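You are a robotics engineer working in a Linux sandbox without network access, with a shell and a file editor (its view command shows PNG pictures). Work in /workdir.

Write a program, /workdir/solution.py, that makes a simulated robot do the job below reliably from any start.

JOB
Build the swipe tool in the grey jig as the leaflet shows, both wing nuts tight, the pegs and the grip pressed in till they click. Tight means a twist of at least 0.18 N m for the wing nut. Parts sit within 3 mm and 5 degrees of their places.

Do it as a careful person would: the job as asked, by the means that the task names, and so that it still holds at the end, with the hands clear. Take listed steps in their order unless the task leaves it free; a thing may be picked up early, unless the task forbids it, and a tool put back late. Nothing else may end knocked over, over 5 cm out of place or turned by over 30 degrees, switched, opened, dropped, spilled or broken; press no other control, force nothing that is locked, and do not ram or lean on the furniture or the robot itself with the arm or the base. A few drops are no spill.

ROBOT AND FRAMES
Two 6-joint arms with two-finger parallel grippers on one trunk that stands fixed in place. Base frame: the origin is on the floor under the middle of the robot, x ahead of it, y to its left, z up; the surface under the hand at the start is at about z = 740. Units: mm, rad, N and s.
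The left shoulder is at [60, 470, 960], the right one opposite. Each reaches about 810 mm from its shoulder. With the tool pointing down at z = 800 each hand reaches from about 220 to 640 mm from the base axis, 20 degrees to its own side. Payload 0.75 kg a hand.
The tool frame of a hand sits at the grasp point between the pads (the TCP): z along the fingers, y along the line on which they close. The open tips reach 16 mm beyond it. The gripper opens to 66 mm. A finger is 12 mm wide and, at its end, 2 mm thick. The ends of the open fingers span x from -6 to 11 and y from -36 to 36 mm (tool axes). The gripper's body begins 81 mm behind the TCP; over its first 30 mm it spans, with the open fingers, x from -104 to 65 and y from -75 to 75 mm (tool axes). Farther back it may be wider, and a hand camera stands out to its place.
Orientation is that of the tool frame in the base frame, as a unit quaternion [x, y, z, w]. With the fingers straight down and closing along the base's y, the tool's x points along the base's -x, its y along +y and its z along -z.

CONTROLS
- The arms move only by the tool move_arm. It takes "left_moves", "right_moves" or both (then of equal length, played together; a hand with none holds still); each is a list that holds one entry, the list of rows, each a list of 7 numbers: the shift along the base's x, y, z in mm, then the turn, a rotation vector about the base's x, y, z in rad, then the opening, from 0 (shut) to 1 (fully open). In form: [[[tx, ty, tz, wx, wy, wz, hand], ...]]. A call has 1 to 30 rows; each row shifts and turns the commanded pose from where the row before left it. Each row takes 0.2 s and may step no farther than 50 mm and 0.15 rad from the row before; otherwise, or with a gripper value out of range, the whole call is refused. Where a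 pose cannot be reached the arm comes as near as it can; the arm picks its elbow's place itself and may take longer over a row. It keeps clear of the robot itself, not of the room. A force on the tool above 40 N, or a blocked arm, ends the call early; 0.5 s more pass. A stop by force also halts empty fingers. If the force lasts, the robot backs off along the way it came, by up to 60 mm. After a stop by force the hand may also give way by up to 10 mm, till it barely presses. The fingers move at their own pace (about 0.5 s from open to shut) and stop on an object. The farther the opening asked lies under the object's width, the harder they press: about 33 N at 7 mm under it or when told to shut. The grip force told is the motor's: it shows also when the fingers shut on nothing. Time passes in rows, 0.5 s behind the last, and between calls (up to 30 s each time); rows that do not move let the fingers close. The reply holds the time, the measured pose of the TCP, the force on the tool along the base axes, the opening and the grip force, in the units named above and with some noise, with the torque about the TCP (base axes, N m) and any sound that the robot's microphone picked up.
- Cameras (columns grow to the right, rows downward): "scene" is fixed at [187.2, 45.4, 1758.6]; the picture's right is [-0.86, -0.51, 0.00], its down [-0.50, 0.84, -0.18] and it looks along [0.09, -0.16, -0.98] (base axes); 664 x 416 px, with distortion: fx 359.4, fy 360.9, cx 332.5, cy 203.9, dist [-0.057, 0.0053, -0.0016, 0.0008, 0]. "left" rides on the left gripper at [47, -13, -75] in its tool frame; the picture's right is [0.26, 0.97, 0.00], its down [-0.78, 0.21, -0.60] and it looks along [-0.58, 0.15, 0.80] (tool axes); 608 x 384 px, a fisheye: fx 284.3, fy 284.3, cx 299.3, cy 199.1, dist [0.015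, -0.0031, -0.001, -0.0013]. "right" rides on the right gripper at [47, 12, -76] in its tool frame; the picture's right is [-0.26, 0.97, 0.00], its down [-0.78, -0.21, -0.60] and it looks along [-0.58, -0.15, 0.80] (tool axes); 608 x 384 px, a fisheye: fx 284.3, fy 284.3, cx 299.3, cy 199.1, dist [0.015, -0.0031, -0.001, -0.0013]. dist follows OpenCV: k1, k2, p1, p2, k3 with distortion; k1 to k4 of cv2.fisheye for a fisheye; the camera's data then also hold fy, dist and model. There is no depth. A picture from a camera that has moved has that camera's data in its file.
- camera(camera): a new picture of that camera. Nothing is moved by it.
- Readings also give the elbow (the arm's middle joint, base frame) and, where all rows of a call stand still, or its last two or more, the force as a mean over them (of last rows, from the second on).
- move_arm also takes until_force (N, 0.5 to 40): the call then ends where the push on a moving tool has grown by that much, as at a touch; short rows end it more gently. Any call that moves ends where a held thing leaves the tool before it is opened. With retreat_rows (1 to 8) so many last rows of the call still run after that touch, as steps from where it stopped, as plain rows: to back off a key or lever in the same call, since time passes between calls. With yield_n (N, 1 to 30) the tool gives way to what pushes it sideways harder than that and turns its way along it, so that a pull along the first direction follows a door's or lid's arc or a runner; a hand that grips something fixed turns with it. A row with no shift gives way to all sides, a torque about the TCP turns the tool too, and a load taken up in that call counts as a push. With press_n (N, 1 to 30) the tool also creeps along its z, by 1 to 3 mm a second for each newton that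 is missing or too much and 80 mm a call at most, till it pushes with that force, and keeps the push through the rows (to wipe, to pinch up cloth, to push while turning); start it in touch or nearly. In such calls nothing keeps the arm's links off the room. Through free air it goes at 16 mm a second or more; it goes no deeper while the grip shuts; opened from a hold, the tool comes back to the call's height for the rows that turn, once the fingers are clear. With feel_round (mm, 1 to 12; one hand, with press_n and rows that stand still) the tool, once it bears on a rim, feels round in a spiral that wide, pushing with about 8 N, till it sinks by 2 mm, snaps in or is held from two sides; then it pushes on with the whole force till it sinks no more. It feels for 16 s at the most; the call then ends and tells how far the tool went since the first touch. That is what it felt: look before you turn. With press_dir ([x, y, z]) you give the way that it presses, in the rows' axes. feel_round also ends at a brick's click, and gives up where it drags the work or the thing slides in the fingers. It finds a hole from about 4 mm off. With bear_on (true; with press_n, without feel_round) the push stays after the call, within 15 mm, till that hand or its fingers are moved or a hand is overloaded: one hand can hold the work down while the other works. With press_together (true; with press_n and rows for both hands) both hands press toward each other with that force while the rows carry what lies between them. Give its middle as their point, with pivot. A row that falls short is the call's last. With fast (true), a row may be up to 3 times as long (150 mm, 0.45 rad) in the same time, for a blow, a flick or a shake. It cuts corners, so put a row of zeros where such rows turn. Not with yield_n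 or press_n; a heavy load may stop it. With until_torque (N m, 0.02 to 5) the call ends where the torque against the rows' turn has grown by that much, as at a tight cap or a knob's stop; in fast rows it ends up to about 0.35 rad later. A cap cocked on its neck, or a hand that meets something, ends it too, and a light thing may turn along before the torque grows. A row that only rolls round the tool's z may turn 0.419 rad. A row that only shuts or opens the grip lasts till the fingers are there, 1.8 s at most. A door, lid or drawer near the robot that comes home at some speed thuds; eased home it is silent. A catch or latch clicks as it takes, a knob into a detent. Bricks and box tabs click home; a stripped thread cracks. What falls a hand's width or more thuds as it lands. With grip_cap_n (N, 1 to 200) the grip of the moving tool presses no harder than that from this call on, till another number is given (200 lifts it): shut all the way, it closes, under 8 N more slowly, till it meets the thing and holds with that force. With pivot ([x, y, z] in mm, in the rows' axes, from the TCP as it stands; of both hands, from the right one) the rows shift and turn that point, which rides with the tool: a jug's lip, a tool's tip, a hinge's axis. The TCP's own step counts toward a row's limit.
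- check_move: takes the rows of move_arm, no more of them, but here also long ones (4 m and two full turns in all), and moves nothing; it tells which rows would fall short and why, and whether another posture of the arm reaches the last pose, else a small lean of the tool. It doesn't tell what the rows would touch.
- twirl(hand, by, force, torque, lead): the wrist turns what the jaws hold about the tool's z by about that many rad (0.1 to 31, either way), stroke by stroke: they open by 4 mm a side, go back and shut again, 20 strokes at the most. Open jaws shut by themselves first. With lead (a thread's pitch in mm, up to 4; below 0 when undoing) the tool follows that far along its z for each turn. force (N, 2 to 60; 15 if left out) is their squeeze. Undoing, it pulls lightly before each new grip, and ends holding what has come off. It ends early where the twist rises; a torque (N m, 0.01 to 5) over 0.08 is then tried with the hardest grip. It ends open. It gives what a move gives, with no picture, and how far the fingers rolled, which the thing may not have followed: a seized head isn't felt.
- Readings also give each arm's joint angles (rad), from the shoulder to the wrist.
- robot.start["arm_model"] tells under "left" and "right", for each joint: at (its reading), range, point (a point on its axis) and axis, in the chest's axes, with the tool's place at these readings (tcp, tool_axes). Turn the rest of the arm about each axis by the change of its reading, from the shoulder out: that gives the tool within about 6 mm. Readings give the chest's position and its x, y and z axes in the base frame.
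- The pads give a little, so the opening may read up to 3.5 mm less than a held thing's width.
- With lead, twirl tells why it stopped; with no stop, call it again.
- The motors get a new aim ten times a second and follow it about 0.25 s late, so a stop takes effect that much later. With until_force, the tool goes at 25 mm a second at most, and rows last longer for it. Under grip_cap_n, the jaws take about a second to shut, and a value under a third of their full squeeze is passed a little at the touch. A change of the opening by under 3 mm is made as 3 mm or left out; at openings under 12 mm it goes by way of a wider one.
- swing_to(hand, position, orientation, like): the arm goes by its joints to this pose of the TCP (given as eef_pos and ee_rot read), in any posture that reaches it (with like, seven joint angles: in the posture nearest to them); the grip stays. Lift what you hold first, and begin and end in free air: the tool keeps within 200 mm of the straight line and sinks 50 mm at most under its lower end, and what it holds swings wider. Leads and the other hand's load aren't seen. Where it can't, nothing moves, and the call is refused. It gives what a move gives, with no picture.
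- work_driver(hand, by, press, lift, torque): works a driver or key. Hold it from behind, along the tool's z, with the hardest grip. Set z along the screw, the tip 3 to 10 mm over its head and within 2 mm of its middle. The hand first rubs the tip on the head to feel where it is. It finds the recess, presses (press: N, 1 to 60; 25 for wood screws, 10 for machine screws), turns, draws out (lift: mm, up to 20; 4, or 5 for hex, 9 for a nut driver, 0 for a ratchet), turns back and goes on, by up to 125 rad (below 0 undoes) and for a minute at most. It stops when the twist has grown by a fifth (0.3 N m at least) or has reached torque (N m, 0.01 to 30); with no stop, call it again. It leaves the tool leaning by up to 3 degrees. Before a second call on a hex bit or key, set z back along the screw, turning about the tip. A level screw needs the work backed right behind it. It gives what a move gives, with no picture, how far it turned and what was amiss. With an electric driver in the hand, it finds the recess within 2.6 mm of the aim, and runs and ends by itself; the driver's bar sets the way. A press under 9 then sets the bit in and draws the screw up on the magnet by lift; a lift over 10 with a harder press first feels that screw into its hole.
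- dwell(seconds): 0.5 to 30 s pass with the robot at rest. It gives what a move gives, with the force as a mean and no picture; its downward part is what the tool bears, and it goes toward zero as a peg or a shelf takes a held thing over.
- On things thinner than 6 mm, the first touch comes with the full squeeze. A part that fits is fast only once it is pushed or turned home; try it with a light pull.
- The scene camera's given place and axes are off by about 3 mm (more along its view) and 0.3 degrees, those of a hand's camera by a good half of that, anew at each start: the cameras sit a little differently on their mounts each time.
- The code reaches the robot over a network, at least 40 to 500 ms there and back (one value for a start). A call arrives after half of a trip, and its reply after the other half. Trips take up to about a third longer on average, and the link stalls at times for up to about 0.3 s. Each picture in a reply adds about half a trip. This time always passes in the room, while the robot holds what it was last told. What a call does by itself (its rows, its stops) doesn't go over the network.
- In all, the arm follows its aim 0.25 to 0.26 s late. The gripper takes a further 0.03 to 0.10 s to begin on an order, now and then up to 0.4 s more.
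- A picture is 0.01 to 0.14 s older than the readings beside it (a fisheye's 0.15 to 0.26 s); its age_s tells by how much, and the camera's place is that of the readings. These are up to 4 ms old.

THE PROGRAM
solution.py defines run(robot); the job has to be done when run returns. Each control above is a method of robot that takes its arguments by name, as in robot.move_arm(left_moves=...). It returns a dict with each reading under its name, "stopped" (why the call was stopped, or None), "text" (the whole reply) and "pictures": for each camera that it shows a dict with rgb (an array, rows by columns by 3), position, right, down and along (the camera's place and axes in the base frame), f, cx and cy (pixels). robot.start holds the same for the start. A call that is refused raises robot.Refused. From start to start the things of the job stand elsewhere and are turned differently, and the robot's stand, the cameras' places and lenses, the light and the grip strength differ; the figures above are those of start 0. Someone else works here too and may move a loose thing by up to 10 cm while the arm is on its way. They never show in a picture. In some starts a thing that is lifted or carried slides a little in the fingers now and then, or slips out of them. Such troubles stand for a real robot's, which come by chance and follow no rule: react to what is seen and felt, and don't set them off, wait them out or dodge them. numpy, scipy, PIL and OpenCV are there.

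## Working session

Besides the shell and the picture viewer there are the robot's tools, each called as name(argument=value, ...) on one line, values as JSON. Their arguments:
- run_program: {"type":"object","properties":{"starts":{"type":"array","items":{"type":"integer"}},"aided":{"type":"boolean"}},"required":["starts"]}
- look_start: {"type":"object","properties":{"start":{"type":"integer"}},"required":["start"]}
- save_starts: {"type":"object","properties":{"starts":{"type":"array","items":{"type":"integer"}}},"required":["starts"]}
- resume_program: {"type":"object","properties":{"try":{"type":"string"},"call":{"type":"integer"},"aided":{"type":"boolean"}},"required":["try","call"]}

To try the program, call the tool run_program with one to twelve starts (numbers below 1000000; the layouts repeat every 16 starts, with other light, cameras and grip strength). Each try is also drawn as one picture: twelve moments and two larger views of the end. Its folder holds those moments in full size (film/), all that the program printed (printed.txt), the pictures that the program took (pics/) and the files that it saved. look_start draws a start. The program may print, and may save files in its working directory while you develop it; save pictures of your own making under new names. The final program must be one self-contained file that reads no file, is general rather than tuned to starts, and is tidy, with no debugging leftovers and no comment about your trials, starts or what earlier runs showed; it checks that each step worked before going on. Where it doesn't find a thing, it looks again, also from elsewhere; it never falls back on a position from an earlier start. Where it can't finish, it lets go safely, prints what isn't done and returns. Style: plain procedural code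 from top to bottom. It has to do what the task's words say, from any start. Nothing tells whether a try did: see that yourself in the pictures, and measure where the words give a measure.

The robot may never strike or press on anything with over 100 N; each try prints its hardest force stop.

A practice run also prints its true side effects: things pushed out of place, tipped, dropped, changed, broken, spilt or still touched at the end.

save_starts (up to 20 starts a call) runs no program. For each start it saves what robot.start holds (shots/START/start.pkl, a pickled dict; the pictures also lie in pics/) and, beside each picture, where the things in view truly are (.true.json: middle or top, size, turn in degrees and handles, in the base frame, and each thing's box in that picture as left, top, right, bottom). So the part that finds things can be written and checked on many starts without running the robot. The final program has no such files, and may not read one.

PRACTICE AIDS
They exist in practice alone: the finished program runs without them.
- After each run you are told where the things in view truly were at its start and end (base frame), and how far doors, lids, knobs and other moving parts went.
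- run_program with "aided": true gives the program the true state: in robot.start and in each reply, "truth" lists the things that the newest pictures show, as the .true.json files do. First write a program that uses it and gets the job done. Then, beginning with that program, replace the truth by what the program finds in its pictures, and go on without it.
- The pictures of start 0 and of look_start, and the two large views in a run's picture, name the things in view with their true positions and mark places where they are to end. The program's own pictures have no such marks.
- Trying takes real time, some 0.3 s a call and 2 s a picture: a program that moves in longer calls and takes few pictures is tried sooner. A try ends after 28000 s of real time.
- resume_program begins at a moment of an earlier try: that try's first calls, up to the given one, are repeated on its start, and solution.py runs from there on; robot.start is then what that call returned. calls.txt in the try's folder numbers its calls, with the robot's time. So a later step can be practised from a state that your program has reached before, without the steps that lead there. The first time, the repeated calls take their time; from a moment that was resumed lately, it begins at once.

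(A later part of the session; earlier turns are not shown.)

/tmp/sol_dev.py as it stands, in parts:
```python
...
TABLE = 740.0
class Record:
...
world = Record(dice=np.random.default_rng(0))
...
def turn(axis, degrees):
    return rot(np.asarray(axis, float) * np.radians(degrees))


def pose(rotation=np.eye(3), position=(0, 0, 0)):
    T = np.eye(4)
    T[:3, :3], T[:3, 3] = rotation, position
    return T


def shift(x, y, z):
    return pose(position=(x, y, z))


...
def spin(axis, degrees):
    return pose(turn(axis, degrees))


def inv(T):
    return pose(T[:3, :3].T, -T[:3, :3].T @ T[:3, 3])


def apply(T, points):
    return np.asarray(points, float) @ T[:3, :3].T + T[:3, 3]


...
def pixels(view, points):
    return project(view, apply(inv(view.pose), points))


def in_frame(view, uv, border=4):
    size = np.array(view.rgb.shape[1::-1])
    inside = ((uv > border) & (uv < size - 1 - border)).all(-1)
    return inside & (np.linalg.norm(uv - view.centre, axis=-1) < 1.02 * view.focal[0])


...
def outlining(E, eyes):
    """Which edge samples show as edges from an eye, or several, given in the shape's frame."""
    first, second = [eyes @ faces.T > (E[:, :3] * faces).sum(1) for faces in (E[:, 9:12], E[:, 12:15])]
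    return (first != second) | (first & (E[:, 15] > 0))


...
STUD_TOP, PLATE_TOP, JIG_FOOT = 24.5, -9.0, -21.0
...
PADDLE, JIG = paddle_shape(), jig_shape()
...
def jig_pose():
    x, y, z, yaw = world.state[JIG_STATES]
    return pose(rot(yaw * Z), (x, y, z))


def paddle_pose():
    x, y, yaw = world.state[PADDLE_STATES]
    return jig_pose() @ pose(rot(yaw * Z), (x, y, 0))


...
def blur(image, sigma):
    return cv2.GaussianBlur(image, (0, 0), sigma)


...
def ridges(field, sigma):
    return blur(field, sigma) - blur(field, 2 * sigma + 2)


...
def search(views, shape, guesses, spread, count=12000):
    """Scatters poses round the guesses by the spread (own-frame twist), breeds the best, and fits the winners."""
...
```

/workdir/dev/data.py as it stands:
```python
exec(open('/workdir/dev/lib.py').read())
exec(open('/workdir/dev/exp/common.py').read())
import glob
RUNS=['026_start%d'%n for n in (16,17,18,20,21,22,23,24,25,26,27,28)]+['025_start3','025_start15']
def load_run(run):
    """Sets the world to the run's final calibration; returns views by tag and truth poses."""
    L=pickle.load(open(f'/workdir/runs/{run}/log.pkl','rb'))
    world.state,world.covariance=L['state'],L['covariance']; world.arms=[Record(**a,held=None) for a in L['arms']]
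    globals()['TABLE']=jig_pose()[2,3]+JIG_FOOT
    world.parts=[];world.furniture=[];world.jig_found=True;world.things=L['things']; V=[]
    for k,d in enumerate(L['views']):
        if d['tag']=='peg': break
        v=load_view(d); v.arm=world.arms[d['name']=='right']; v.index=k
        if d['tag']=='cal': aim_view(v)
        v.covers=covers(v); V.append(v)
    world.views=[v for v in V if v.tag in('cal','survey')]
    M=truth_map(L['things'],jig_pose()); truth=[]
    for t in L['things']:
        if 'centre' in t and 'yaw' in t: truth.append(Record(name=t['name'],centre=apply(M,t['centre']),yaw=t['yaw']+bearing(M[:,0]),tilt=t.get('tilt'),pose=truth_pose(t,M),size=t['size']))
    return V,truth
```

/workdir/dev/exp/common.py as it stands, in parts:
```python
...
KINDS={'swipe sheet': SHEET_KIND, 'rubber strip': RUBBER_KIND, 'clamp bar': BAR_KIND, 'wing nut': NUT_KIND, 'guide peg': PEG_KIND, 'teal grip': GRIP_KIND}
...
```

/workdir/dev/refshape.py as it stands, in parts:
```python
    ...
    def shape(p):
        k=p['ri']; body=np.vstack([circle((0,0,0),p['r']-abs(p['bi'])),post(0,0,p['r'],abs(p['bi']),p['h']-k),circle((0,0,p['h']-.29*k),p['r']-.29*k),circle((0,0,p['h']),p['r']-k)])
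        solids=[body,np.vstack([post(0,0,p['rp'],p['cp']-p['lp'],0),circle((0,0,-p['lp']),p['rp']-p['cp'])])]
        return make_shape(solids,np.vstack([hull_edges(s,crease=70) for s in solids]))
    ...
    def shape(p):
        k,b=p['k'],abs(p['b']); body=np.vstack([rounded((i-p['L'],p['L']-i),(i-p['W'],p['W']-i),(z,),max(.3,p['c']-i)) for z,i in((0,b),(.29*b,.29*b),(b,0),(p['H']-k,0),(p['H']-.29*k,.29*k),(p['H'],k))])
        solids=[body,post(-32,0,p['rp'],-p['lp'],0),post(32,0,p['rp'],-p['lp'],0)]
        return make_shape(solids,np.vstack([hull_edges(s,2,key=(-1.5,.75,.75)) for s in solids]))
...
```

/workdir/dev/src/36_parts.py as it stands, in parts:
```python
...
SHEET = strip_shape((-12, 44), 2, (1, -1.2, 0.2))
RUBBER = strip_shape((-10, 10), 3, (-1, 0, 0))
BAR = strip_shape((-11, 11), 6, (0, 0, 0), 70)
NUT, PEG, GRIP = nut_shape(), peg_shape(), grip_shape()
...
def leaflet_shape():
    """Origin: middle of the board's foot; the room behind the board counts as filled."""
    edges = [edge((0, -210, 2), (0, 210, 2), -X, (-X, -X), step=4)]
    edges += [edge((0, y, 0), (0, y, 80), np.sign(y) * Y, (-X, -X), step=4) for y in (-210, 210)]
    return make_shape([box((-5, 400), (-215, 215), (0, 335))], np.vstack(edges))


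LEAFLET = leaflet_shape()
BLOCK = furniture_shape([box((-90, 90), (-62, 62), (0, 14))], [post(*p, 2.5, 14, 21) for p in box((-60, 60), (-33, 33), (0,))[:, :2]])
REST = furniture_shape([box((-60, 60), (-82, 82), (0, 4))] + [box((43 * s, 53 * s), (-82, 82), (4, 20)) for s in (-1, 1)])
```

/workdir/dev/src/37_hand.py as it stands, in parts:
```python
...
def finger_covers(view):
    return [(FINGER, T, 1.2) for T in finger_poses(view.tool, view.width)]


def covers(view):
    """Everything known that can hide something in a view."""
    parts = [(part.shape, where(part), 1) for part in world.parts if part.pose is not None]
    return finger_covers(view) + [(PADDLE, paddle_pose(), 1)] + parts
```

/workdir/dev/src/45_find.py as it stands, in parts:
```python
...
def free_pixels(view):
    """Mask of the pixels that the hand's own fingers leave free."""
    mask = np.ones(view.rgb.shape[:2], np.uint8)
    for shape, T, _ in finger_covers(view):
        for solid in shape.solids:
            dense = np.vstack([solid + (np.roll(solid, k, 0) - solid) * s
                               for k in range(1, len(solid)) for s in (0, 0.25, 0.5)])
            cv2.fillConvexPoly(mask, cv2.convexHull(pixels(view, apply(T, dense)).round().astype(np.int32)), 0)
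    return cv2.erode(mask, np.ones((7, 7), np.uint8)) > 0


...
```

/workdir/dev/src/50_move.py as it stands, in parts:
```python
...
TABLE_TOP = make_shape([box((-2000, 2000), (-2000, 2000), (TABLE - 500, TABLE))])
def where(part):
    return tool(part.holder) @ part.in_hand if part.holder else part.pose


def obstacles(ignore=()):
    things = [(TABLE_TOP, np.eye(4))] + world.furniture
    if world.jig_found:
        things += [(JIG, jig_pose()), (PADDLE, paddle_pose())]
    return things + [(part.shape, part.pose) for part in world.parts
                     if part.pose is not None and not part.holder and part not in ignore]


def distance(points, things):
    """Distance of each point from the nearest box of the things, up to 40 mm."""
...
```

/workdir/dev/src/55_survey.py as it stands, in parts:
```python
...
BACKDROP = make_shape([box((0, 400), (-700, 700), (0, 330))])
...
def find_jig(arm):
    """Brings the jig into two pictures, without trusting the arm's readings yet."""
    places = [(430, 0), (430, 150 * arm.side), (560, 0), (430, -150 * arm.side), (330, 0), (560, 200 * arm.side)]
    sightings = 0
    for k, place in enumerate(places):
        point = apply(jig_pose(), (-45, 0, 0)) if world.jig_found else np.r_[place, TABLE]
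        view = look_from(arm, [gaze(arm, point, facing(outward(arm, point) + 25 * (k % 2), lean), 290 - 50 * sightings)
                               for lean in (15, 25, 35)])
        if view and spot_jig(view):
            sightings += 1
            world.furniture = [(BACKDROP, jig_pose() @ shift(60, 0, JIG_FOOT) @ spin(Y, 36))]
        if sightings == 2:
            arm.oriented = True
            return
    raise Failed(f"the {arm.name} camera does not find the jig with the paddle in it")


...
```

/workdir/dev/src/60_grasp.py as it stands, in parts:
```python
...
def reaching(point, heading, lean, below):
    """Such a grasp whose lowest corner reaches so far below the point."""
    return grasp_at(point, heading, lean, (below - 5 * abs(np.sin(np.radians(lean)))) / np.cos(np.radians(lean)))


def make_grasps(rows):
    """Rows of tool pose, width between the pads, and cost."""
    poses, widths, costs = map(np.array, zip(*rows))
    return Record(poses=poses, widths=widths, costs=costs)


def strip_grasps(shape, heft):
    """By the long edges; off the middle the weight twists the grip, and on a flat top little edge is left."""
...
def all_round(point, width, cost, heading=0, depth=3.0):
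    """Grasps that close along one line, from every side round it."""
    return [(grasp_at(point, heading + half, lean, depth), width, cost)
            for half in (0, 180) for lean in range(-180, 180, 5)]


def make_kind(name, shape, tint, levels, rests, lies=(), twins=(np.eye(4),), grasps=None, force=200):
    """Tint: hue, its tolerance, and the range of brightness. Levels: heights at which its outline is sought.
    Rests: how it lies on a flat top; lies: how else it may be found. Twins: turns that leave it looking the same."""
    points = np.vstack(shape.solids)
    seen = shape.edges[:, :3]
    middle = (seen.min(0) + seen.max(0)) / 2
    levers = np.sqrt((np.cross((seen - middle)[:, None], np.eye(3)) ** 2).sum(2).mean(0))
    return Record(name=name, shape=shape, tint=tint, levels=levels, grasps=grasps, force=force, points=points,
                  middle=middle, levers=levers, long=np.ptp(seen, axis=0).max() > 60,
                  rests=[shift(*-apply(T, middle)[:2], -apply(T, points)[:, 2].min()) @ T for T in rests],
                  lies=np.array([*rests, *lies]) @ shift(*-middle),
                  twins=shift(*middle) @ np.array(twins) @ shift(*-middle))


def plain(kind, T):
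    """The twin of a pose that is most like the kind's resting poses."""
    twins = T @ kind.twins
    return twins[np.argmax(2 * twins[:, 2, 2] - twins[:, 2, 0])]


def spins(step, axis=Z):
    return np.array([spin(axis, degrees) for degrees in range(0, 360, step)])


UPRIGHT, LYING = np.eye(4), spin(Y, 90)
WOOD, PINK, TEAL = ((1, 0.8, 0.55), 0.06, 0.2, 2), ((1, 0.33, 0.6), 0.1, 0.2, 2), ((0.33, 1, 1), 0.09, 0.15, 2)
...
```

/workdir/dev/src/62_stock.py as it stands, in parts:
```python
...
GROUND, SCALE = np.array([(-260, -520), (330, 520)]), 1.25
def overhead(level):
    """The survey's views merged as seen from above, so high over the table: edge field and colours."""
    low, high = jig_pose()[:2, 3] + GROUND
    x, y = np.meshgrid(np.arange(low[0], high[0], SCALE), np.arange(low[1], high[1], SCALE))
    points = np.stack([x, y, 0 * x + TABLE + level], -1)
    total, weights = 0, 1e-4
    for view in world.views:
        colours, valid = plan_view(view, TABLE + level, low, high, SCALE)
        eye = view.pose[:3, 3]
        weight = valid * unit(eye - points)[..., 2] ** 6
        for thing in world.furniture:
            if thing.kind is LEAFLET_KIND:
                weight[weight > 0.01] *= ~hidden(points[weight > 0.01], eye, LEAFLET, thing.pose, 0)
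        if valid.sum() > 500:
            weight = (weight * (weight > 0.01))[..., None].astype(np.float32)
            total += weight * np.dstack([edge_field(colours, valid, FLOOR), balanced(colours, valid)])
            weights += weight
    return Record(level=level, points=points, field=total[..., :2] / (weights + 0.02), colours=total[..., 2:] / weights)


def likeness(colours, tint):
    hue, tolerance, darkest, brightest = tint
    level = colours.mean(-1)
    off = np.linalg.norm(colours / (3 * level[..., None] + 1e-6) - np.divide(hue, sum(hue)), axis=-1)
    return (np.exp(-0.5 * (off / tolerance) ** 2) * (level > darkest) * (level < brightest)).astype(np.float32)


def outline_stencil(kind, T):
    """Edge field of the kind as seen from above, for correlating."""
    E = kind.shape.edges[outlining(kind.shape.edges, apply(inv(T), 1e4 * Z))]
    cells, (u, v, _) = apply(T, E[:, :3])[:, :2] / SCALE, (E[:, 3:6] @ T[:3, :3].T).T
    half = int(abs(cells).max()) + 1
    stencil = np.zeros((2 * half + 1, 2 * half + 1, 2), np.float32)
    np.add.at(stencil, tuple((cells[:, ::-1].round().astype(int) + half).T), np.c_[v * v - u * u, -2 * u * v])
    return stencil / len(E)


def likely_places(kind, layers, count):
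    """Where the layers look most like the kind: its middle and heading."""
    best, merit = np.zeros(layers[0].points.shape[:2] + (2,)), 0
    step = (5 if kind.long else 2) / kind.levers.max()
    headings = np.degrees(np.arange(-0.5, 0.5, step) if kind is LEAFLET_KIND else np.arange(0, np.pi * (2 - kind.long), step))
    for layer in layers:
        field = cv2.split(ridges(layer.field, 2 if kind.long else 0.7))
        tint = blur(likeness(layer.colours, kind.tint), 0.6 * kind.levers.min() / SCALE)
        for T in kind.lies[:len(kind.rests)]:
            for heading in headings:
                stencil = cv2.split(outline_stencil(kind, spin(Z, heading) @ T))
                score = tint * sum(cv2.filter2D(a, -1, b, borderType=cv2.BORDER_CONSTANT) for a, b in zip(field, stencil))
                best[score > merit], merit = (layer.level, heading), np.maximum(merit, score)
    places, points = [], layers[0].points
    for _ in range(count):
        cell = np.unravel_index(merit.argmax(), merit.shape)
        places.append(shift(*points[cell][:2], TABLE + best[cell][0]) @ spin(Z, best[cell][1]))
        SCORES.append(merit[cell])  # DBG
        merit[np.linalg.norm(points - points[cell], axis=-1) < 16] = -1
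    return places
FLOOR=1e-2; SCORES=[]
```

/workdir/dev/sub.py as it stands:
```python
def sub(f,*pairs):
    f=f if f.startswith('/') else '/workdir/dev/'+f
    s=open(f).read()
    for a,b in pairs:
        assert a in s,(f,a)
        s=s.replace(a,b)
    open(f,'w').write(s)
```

View /tmp/m.png

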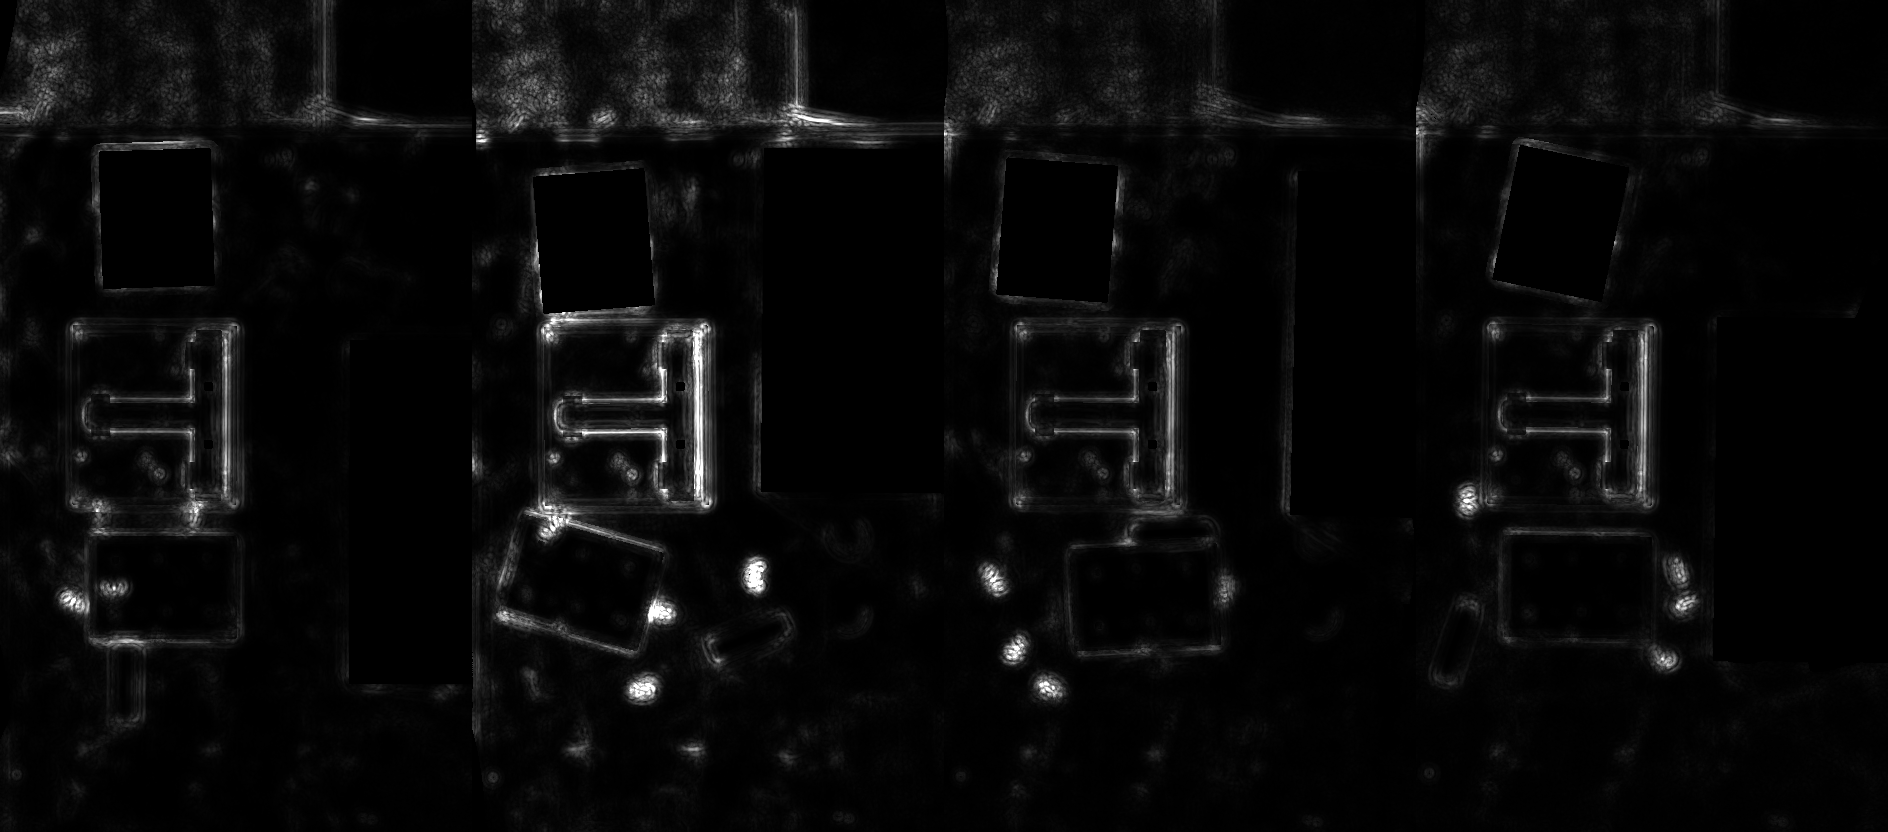

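```bash
cd /workdir/dev; python3 - <<'E'
from sub import sub
s=open('src/62_stock.py').read()
s=s[:s.index('def likeness')]+'''def outline_stencil(kind, T):
    """Edge field of the kind as seen from above, for correlating."""
    E = kind.shape.edges[outlining(kind.shape.edges, apply(inv(T), 1e4 * Z))]
    cells, (u, v, _) = apply(T, E[:, :3])[:, :2] / SCALE, (E[:, 3:6] @ T[:3, :3].T).T
    half = int(abs(cells).max()) + 1
    stencil = np.zeros((2 * half + 1, 2 * half + 1, 2), np.float32)
    np.add.at(stencil, tuple((cells[:, ::-1].round().astype(int) + half).T), np.c_[v * v - u * u, -2 * u * v])
    return stencil / len(E)


def likely_places(kind, count):
    """Where the merged views look most like the kind: its middle and heading."""
    step = np.degrees((4 if kind.long else 2) / kind.levers.max())
    headings = np.arange(-25, 25, step) if kind is LEAFLET_KIND else np.arange(0, 180 if kind.long else 360, step)
    best, merit = 0, 0
    for level in kind.levels:
        layer = overhead(level)
        weight = kind.stands_out(layer.colours) * allowed(kind, layer.points)
        field = cv2.split(ridges(layer.field, 1.5 if kind.long else 0.7))
        for T in kind.lies[:len(kind.rests)]:
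            for heading in headings:
                stencil = cv2.split(outline_stencil(kind, spin(Z, heading) @ T))
                score = weight * sum(cv2.filter2D(a, -1, b) for a, b in zip(field, stencil))
                best, merit = np.where((score > merit)[..., None], (level, heading), best), np.maximum(merit, score)
    if not kind.long:
        merit -= np.maximum(*[cv2.morphologyEx(merit, cv2.MORPH_OPEN, np.ones(size)) for size in ((1, 45), (45, 1))])
    places = []
    for _ in range(count):
        cell = np.unravel_index(merit.argmax(), merit.shape)
        places.append(shift(*layer.points[cell][:2], TABLE + best[cell][0]) @ spin(Z, best[cell][1]))
        merit[np.linalg.norm(layer.points - layer.points[cell], axis=-1) < 16] = -1
    return places


def allowed(kind, points):
    """Where the middle of such a thing can be: the leaflet behind the jig, furniture beside it, a part on something."""
    if kind is LEAFLET_KIND:
        return apply(inv(jig_pose()), points)[..., 0] > 40
    if kind.grasps is None:
        return distance(points * (1, 1, 0) + TABLE * Z, obstacles()[1:]) > 30
    room = distance(points, obstacles())
    return (room > -3) & (room < 25) if kind.long else (room > 2) & (room < 12)


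def best_views(point, count):
    """The survey's nearest and steepest views of a point."""
    def shows(view):
        uv = pixels(view, point)
        return in_frame(view, uv, 25) and free_pixels(view)[int(uv[1]), int(uv[0])]

    views = sorted(world.views, key=lambda view: np.linalg.norm((view.pose[:3, 3] - point) * (1, 1, 0.6)))
    views = list(filter(shows, views))[:count]
    for view in views:
        view.covers = covers(view)
    return views


def seek(kind, place, views, count=12000):
    """Best fit of the kind, however it lies, with its middle near the place."""
    turns = spins(180 if kind.long else 15)
    spread = np.r_[3.5, 3.5, 3.5, np.minimum(0.17, 3.5 / kind.levers)]
    if kind is LEAFLET_KIND:
        turns, spread = np.array([shift(0, y, 0) for y in range(-200, 201, 10)]), spread * (1, 2, 1, 0.3, 0.3, 1)
    return search(views, kind.shape, (place @ turns[:, None] @ kind.lies).reshape(-1, 4, 4), spread, count)


def find(kind, wanted, effort=1):
    """Up to so many things of a kind in the survey's views, the likeliest first."""
    fits, things = [], []
    for place in likely_places(kind, effort * (3 if kind.long else 14)):
        views = best_views(place[:3, 3], 8 if kind.long else 4)
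        if views:
            fits.append(seek(kind, place, views, 5000))
    FITS[:] = fits  # DBG
    for found in sorted(fits, key=lambda found: -found.merit):
        thing = Record(kind=kind, shape=kind.shape, pose=plain(kind, found.pose), holder=None)
        apart = all(np.linalg.norm(middle(thing) - middle(other)) > 12 for other in things)
        if apart and len(things) < wanted and found.merit > MERIT:
            things.append(thing)
    return things
FITS=[]; MERIT=0
'''
s=s.replace('''    low, high = jig_pose()[:2, 3] + GROUND
''','''    if level in world.layers:
        return world.layers[level]
    low, high = jig_pose()[:2, 3] + GROUND
''').replace('''    return Record(level=level, points=points, field=total[..., :2] / (weights + 0.02), colours=total[..., 2:] / weights)''','''    world.layers[level] = Record(points=points, field=total[..., :2] / (weights + 0.02), colours=total[..., 2:] / weights)
    return world.layers[level]''').replace('FLOOR','0.01')
open('src/62_stock.py','w').write(s)
s=open('src/60_grasp.py').read(); k=s.index('UPRIGHT, LYING')
s=s[:k]+'''def tinted(hue, tolerance, reach, darkest=0.2, brightest=3):
    """A measure of how much of a colour lies round each point of a picture."""
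    def measure(colours):
        level = colours.mean(-1)
        off = np.linalg.norm(colours / (3 * level[..., None] + 1e-6) - np.divide(hue, sum(hue)), axis=-1)
        return blur(np.float32(np.exp(-0.5 * (off / tolerance) ** 2) * (level > darkest) * (level < brightest)), reach)
    return measure


def relief(colours):
    """Brightness of small uncoloured spots against their surroundings."""
    light = (100 * np.log(colours.mean(-1).clip(0.08, 2)) + 180).clip(0, 255).astype(np.uint8)
    return (np.float32(light) - cv2.medianBlur(light, 25)).clip(-25, 25) * tinted((1, 1, 1), 0.06, 0.3)(colours)


def glinting(colours):
    return blur(abs(relief(colours)), 4.5)


def light_in_shade(colours):
    return blur(relief(colours).clip(0), 3) * blur(-relief(colours).clip(None, 0), 6)


UPRIGHT, LYING = np.eye(4), spin(Y, 90)
LEAFLET_KIND = make_kind("leaflet", LEAFLET, tinted((1, 1, 1), 0.05, 10), [7], [spin(Y, 36)])
LEAFLET_KIND.lies = np.array([shift(0, 0, -7) @ spin(Y, 36)])
BLOCK_KIND = make_kind("parts block", BLOCK, tinted((1, 0.8, 0.55), 0.05, 25), [14], [UPRIGHT])
REST_KIND = make_kind("strip rest", REST, tinted((1, 0.8, 0.55), 0.05, 25), [21], [UPRIGHT])
SHEET_KIND = make_kind("sheet", SHEET, tinted((1, 0.33, 0.6), 0.1, 8), [7, 21], [UPRIGHT], [], spins(180, X),
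                       strip_grasps(SHEET, 0.08), 10)
RUBBER_KIND = make_kind("rubber strip", RUBBER, tinted((1, 1, 1), 0.06, 4, 0, 0.36), [7, 21], [UPRIGHT], [], spins(180, X),
                        strip_grasps(RUBBER, 0.05), 15)
BAR_KIND = make_kind("clamp bar", BAR, tinted((1, 1, 1), 0.07, 4, 0.36), [7, 28], [UPRIGHT], [], spins(180, X),
                     strip_grasps(BAR, 0.25))
NUT_KIND = make_kind("wing nut", NUT, glinting, [7, 14, 21, 28], [LYING, UPRIGHT], [spin(Y, 65), spin(Y, 115)], spins(180),
                     make_grasps(all_round((0, 0, 13), 32, 0)), 20)
PEG_KIND = make_kind("peg", PEG, light_in_shade, [7, 14, 21, 28], [LYING], [spin(Y, 70), spin(Y, 110)], spins(2),
                     make_grasps(all_round((0, 0, 14), 14, 0)))
GRIP_KIND = make_kind("grip", GRIP, tinted((0.33, 1, 1), 0.09, 6, 0.15), [14, 28], [UPRIGHT],
                      [spin(X, tip) for tip in (-35, 35, -90, 90, 180)], spins(180), make_grasps(
    (reaching((x, 0, 7), heading, lean, below), 26, abs(x) / 10 + abs(lean) / 50 + (6 - below) / 3)
    for x in (0, -15, 15, -30, 30) for heading in (0, 180) for lean in range(-40, 51, 10) for below in (5, 2)))
'''
s=s.replace('shape, tint, levels','shape, stands_out, levels').replace('tint=tint','stands_out=stands_out').replace('Tint: hue, its tolerance, and the range of brightness. Levels: heights at which its outline is sought.','Stands_out: a measure that is high on it in pictures. Levels: heights at which its outline is sought.')
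open('src/60_grasp.py','w').write(s)
sub('src/36_parts.py',('(0, y, 80)','(0, y, 200)'))
sub('src/50_move.py',('''    things = [(TABLE_TOP, np.eye(4))] + world.furniture
''','''    things = [(TABLE_TOP, np.eye(4))] + [(thing.shape, thing.pose) for thing in world.furniture]
'''),('''def obstacles(''','''def middle(part):
    return apply(where(part), part.kind.middle)


def obstacles('''))
sub('src/37_hand.py',('''    parts = [(part.shape, where(part), 1) for part in world.parts if part.pose is not None]
    return finger_covers(view) + [(PADDLE, paddle_pose(), 1)] + parts''','''    things = [(thing.shape, where(thing), 1) for thing in world.parts + world.furniture if thing.kind]
    return finger_covers(view) + [(PADDLE, paddle_pose(), 1), (JIG, jig_pose(), 0)] + things'''))
sub('src/55_survey.py',('world.furniture = [(BACKDROP, jig_pose() @ shift(60, 0, JIG_FOOT) @ spin(Y, 36))]','world.furniture = [Record(kind=None, shape=BACKDROP, pose=jig_pose() @ shift(60, 0, JIG_FOOT) @ spin(Y, 36))]'))
sub('src/45_find.py',('''    mask = np.ones(view.rgb.shape[:2], np.uint8)
''','''    if "free" in view.fields:
        return view.fields["free"]
    mask = np.ones(view.rgb.shape[:2], np.uint8)
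'''),('''    return cv2.erode(mask, np.ones((7, 7), np.uint8)) > 0''','''    return view.fields.setdefault("free", cv2.erode(mask, np.ones((7, 7), np.uint8)) > 0)'''))
E
cat > tstock.py <<'E'
exec(open('/workdir/dev/data.py').read())
NAMES={'leaflet':LEAFLET_KIND,'parts block':BLOCK_KIND,'strip rest':REST_KIND,**{k:KINDS[k] for k in ('swipe sheet','rubber strip','clamp bar','teal grip','wing nut','guide peg')}}
for run in eval('RUNS'+sys.argv[1]):
    V,truth=load_run(run); del V; t0=time.time(); world.layers={}; out=[]
    for nm,kind in NAMES.items():
        things=find(kind,1 if kind.long else 2); hit=set(); line=''
        for t in list({tuple(t.centre.round(-1)):t for t in truth if t.name==nm}.values()):
            c=t.centre if nm!='leaflet' else apply(pose(turn(Z,t.yaw+90),(*t.centre[:2],TABLE))@shift(-96,0,0)@spin(Y,36),kind.middle)
            d=np.array([np.linalg.norm(apply(f.pose,kind.middle)-c) for f in FITS]); ks=np.flatnonzero(d<(12 if nm=='leaflet' else 6)); hit|=set(np.flatnonzero(d<12))
            k=max(ks,key=lambda k:FITS[k].merit) if len(ks) else d.argmin(); line+=f' #{k} {FITS[k].merit:.1f}'+(f' {d[k]:.0f}mm' if d[k]>2 else '')
        out.append(nm.split()[-1][:4]+line+f' /{max([0]+[f.merit for k,f in enumerate(FITS) if k not in hit]):.1f}')
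        (world.parts if kind.grasps else world.furniture).extend(things)
        if nm=='leaflet': world.layers={}
    print(run[-2:],' | '.join(out),f'{time.time()-t0:.0f}s',flush=True)
E
(python3 tstock.py "[:4]" > /tmp/a.txt 2>&1 &  python3 tstock.py "[8:12]" > /tmp/b.txt 2>&1; wait); cat /tmp/a.txt /tmp/b.txt
```

```text
Still running in the background as job /tmp/bash_jobs.1000/508b54b2529b (pid 6126).
```

```bash
sleep 60; cat /tmp/a.txt /tmp/b.txt; top -bn1 | head -12
```

```text
16 leaf #0 0.0 8mm /0.0 | bloc #0 9.1 3mm /5.6 | rest #2 3.8 7mm /3.0 | shee #0 9.3 /5.1 | stri #0 8.8 /4.0 | bar #0 12.4 /6.9 | grip #0 5.3 2mm /0.0 | nut #1 4.3 #0 5.9 /2.1 | peg #0 4.6 #1 5.4 /2.1 316s
17 leaf #0 0.0 6mm /0.0 | bloc #2 8.2 3mm /5.2 | rest #1 5.1 /3.7 | shee #0 8.4 /4.3 | stri #0 8.4 /4.6 | bar #0 12.6 /7.1 | grip #0 9.7 /4.5 | nut #0 6.3 #1 5.8 /3.1 | peg #0 4.6 #1 3.5 /2.7 325s
25 leaf #0 0.0 8mm #1 0.0 8mm /0.0 | bloc #0 9.4 3mm /3.6 | rest #2 3.2 7mm /3.4 | shee #0 9.5 /5.6 | stri #0 9.4 /0.0 | bar #0 6.6 /5.1 | grip #0 8.2 /5.9 | nut #6 5.9 #0 2.8 7mm /2.4 | peg #1 4.0 #12 2.4 5mm /2.4 321s
26 leaf #0 0.0 6mm /0.0 | bloc #0 9.8 3mm /4.3 | rest #1 4.9 /2.9 | shee #0 9.4 /4.5 | stri #0 9.4 /0.0 | bar #0 13.7 /7.7 | grip #0 4.0 /2.9 | nut #0 5.3 #9 3.3 /2.5 | peg #0 3.6 #1 2.7 4mm /2.5 330s
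top - 00:31:48 up  6:53,  0 users,  load average: 3.07, 2.91, 2.52
Tasks: 83 total, 3 running, 80 sleep, 0 d-sleep, 0 stopped, 0 zombie
%Cpu(s): 95.3 us,  2.3 sy,  0.0 ni,  0.0 id,  0.0 wa,  0.0 hi,  0.0 si,  2.3 st 
MiB Mem :   3984.7 total,   2419.4 free,   1516.5 used,    274.8 buff/cache     
MiB Swap:      0.0 total,      0.0 free,      0.0 used.   2468.2 avail Mem 

  PID USER      PR  NI    VIRT    RES    SHR S  %CPU  %MEM     TIME+ COMMAND
 6131 agent     20   0 1130456 677012  52048 R 128.2  16.6  11:15.28 python3.13
 6132 agent     20   0 1091652 639588  52392 R  69.0  15.7  11:10.50 python3.13
 1709 root      20   0       0      0      0 I   4.9   0.0   0:42.03 kdamond.0
 6157 agent     20   0    8484   5592   3332 R   4.9   0.1   0:00.01 top
    1 root      10 -10   66100  13644  10044 S   0.0   0.3   1:02.92 process_a+
```

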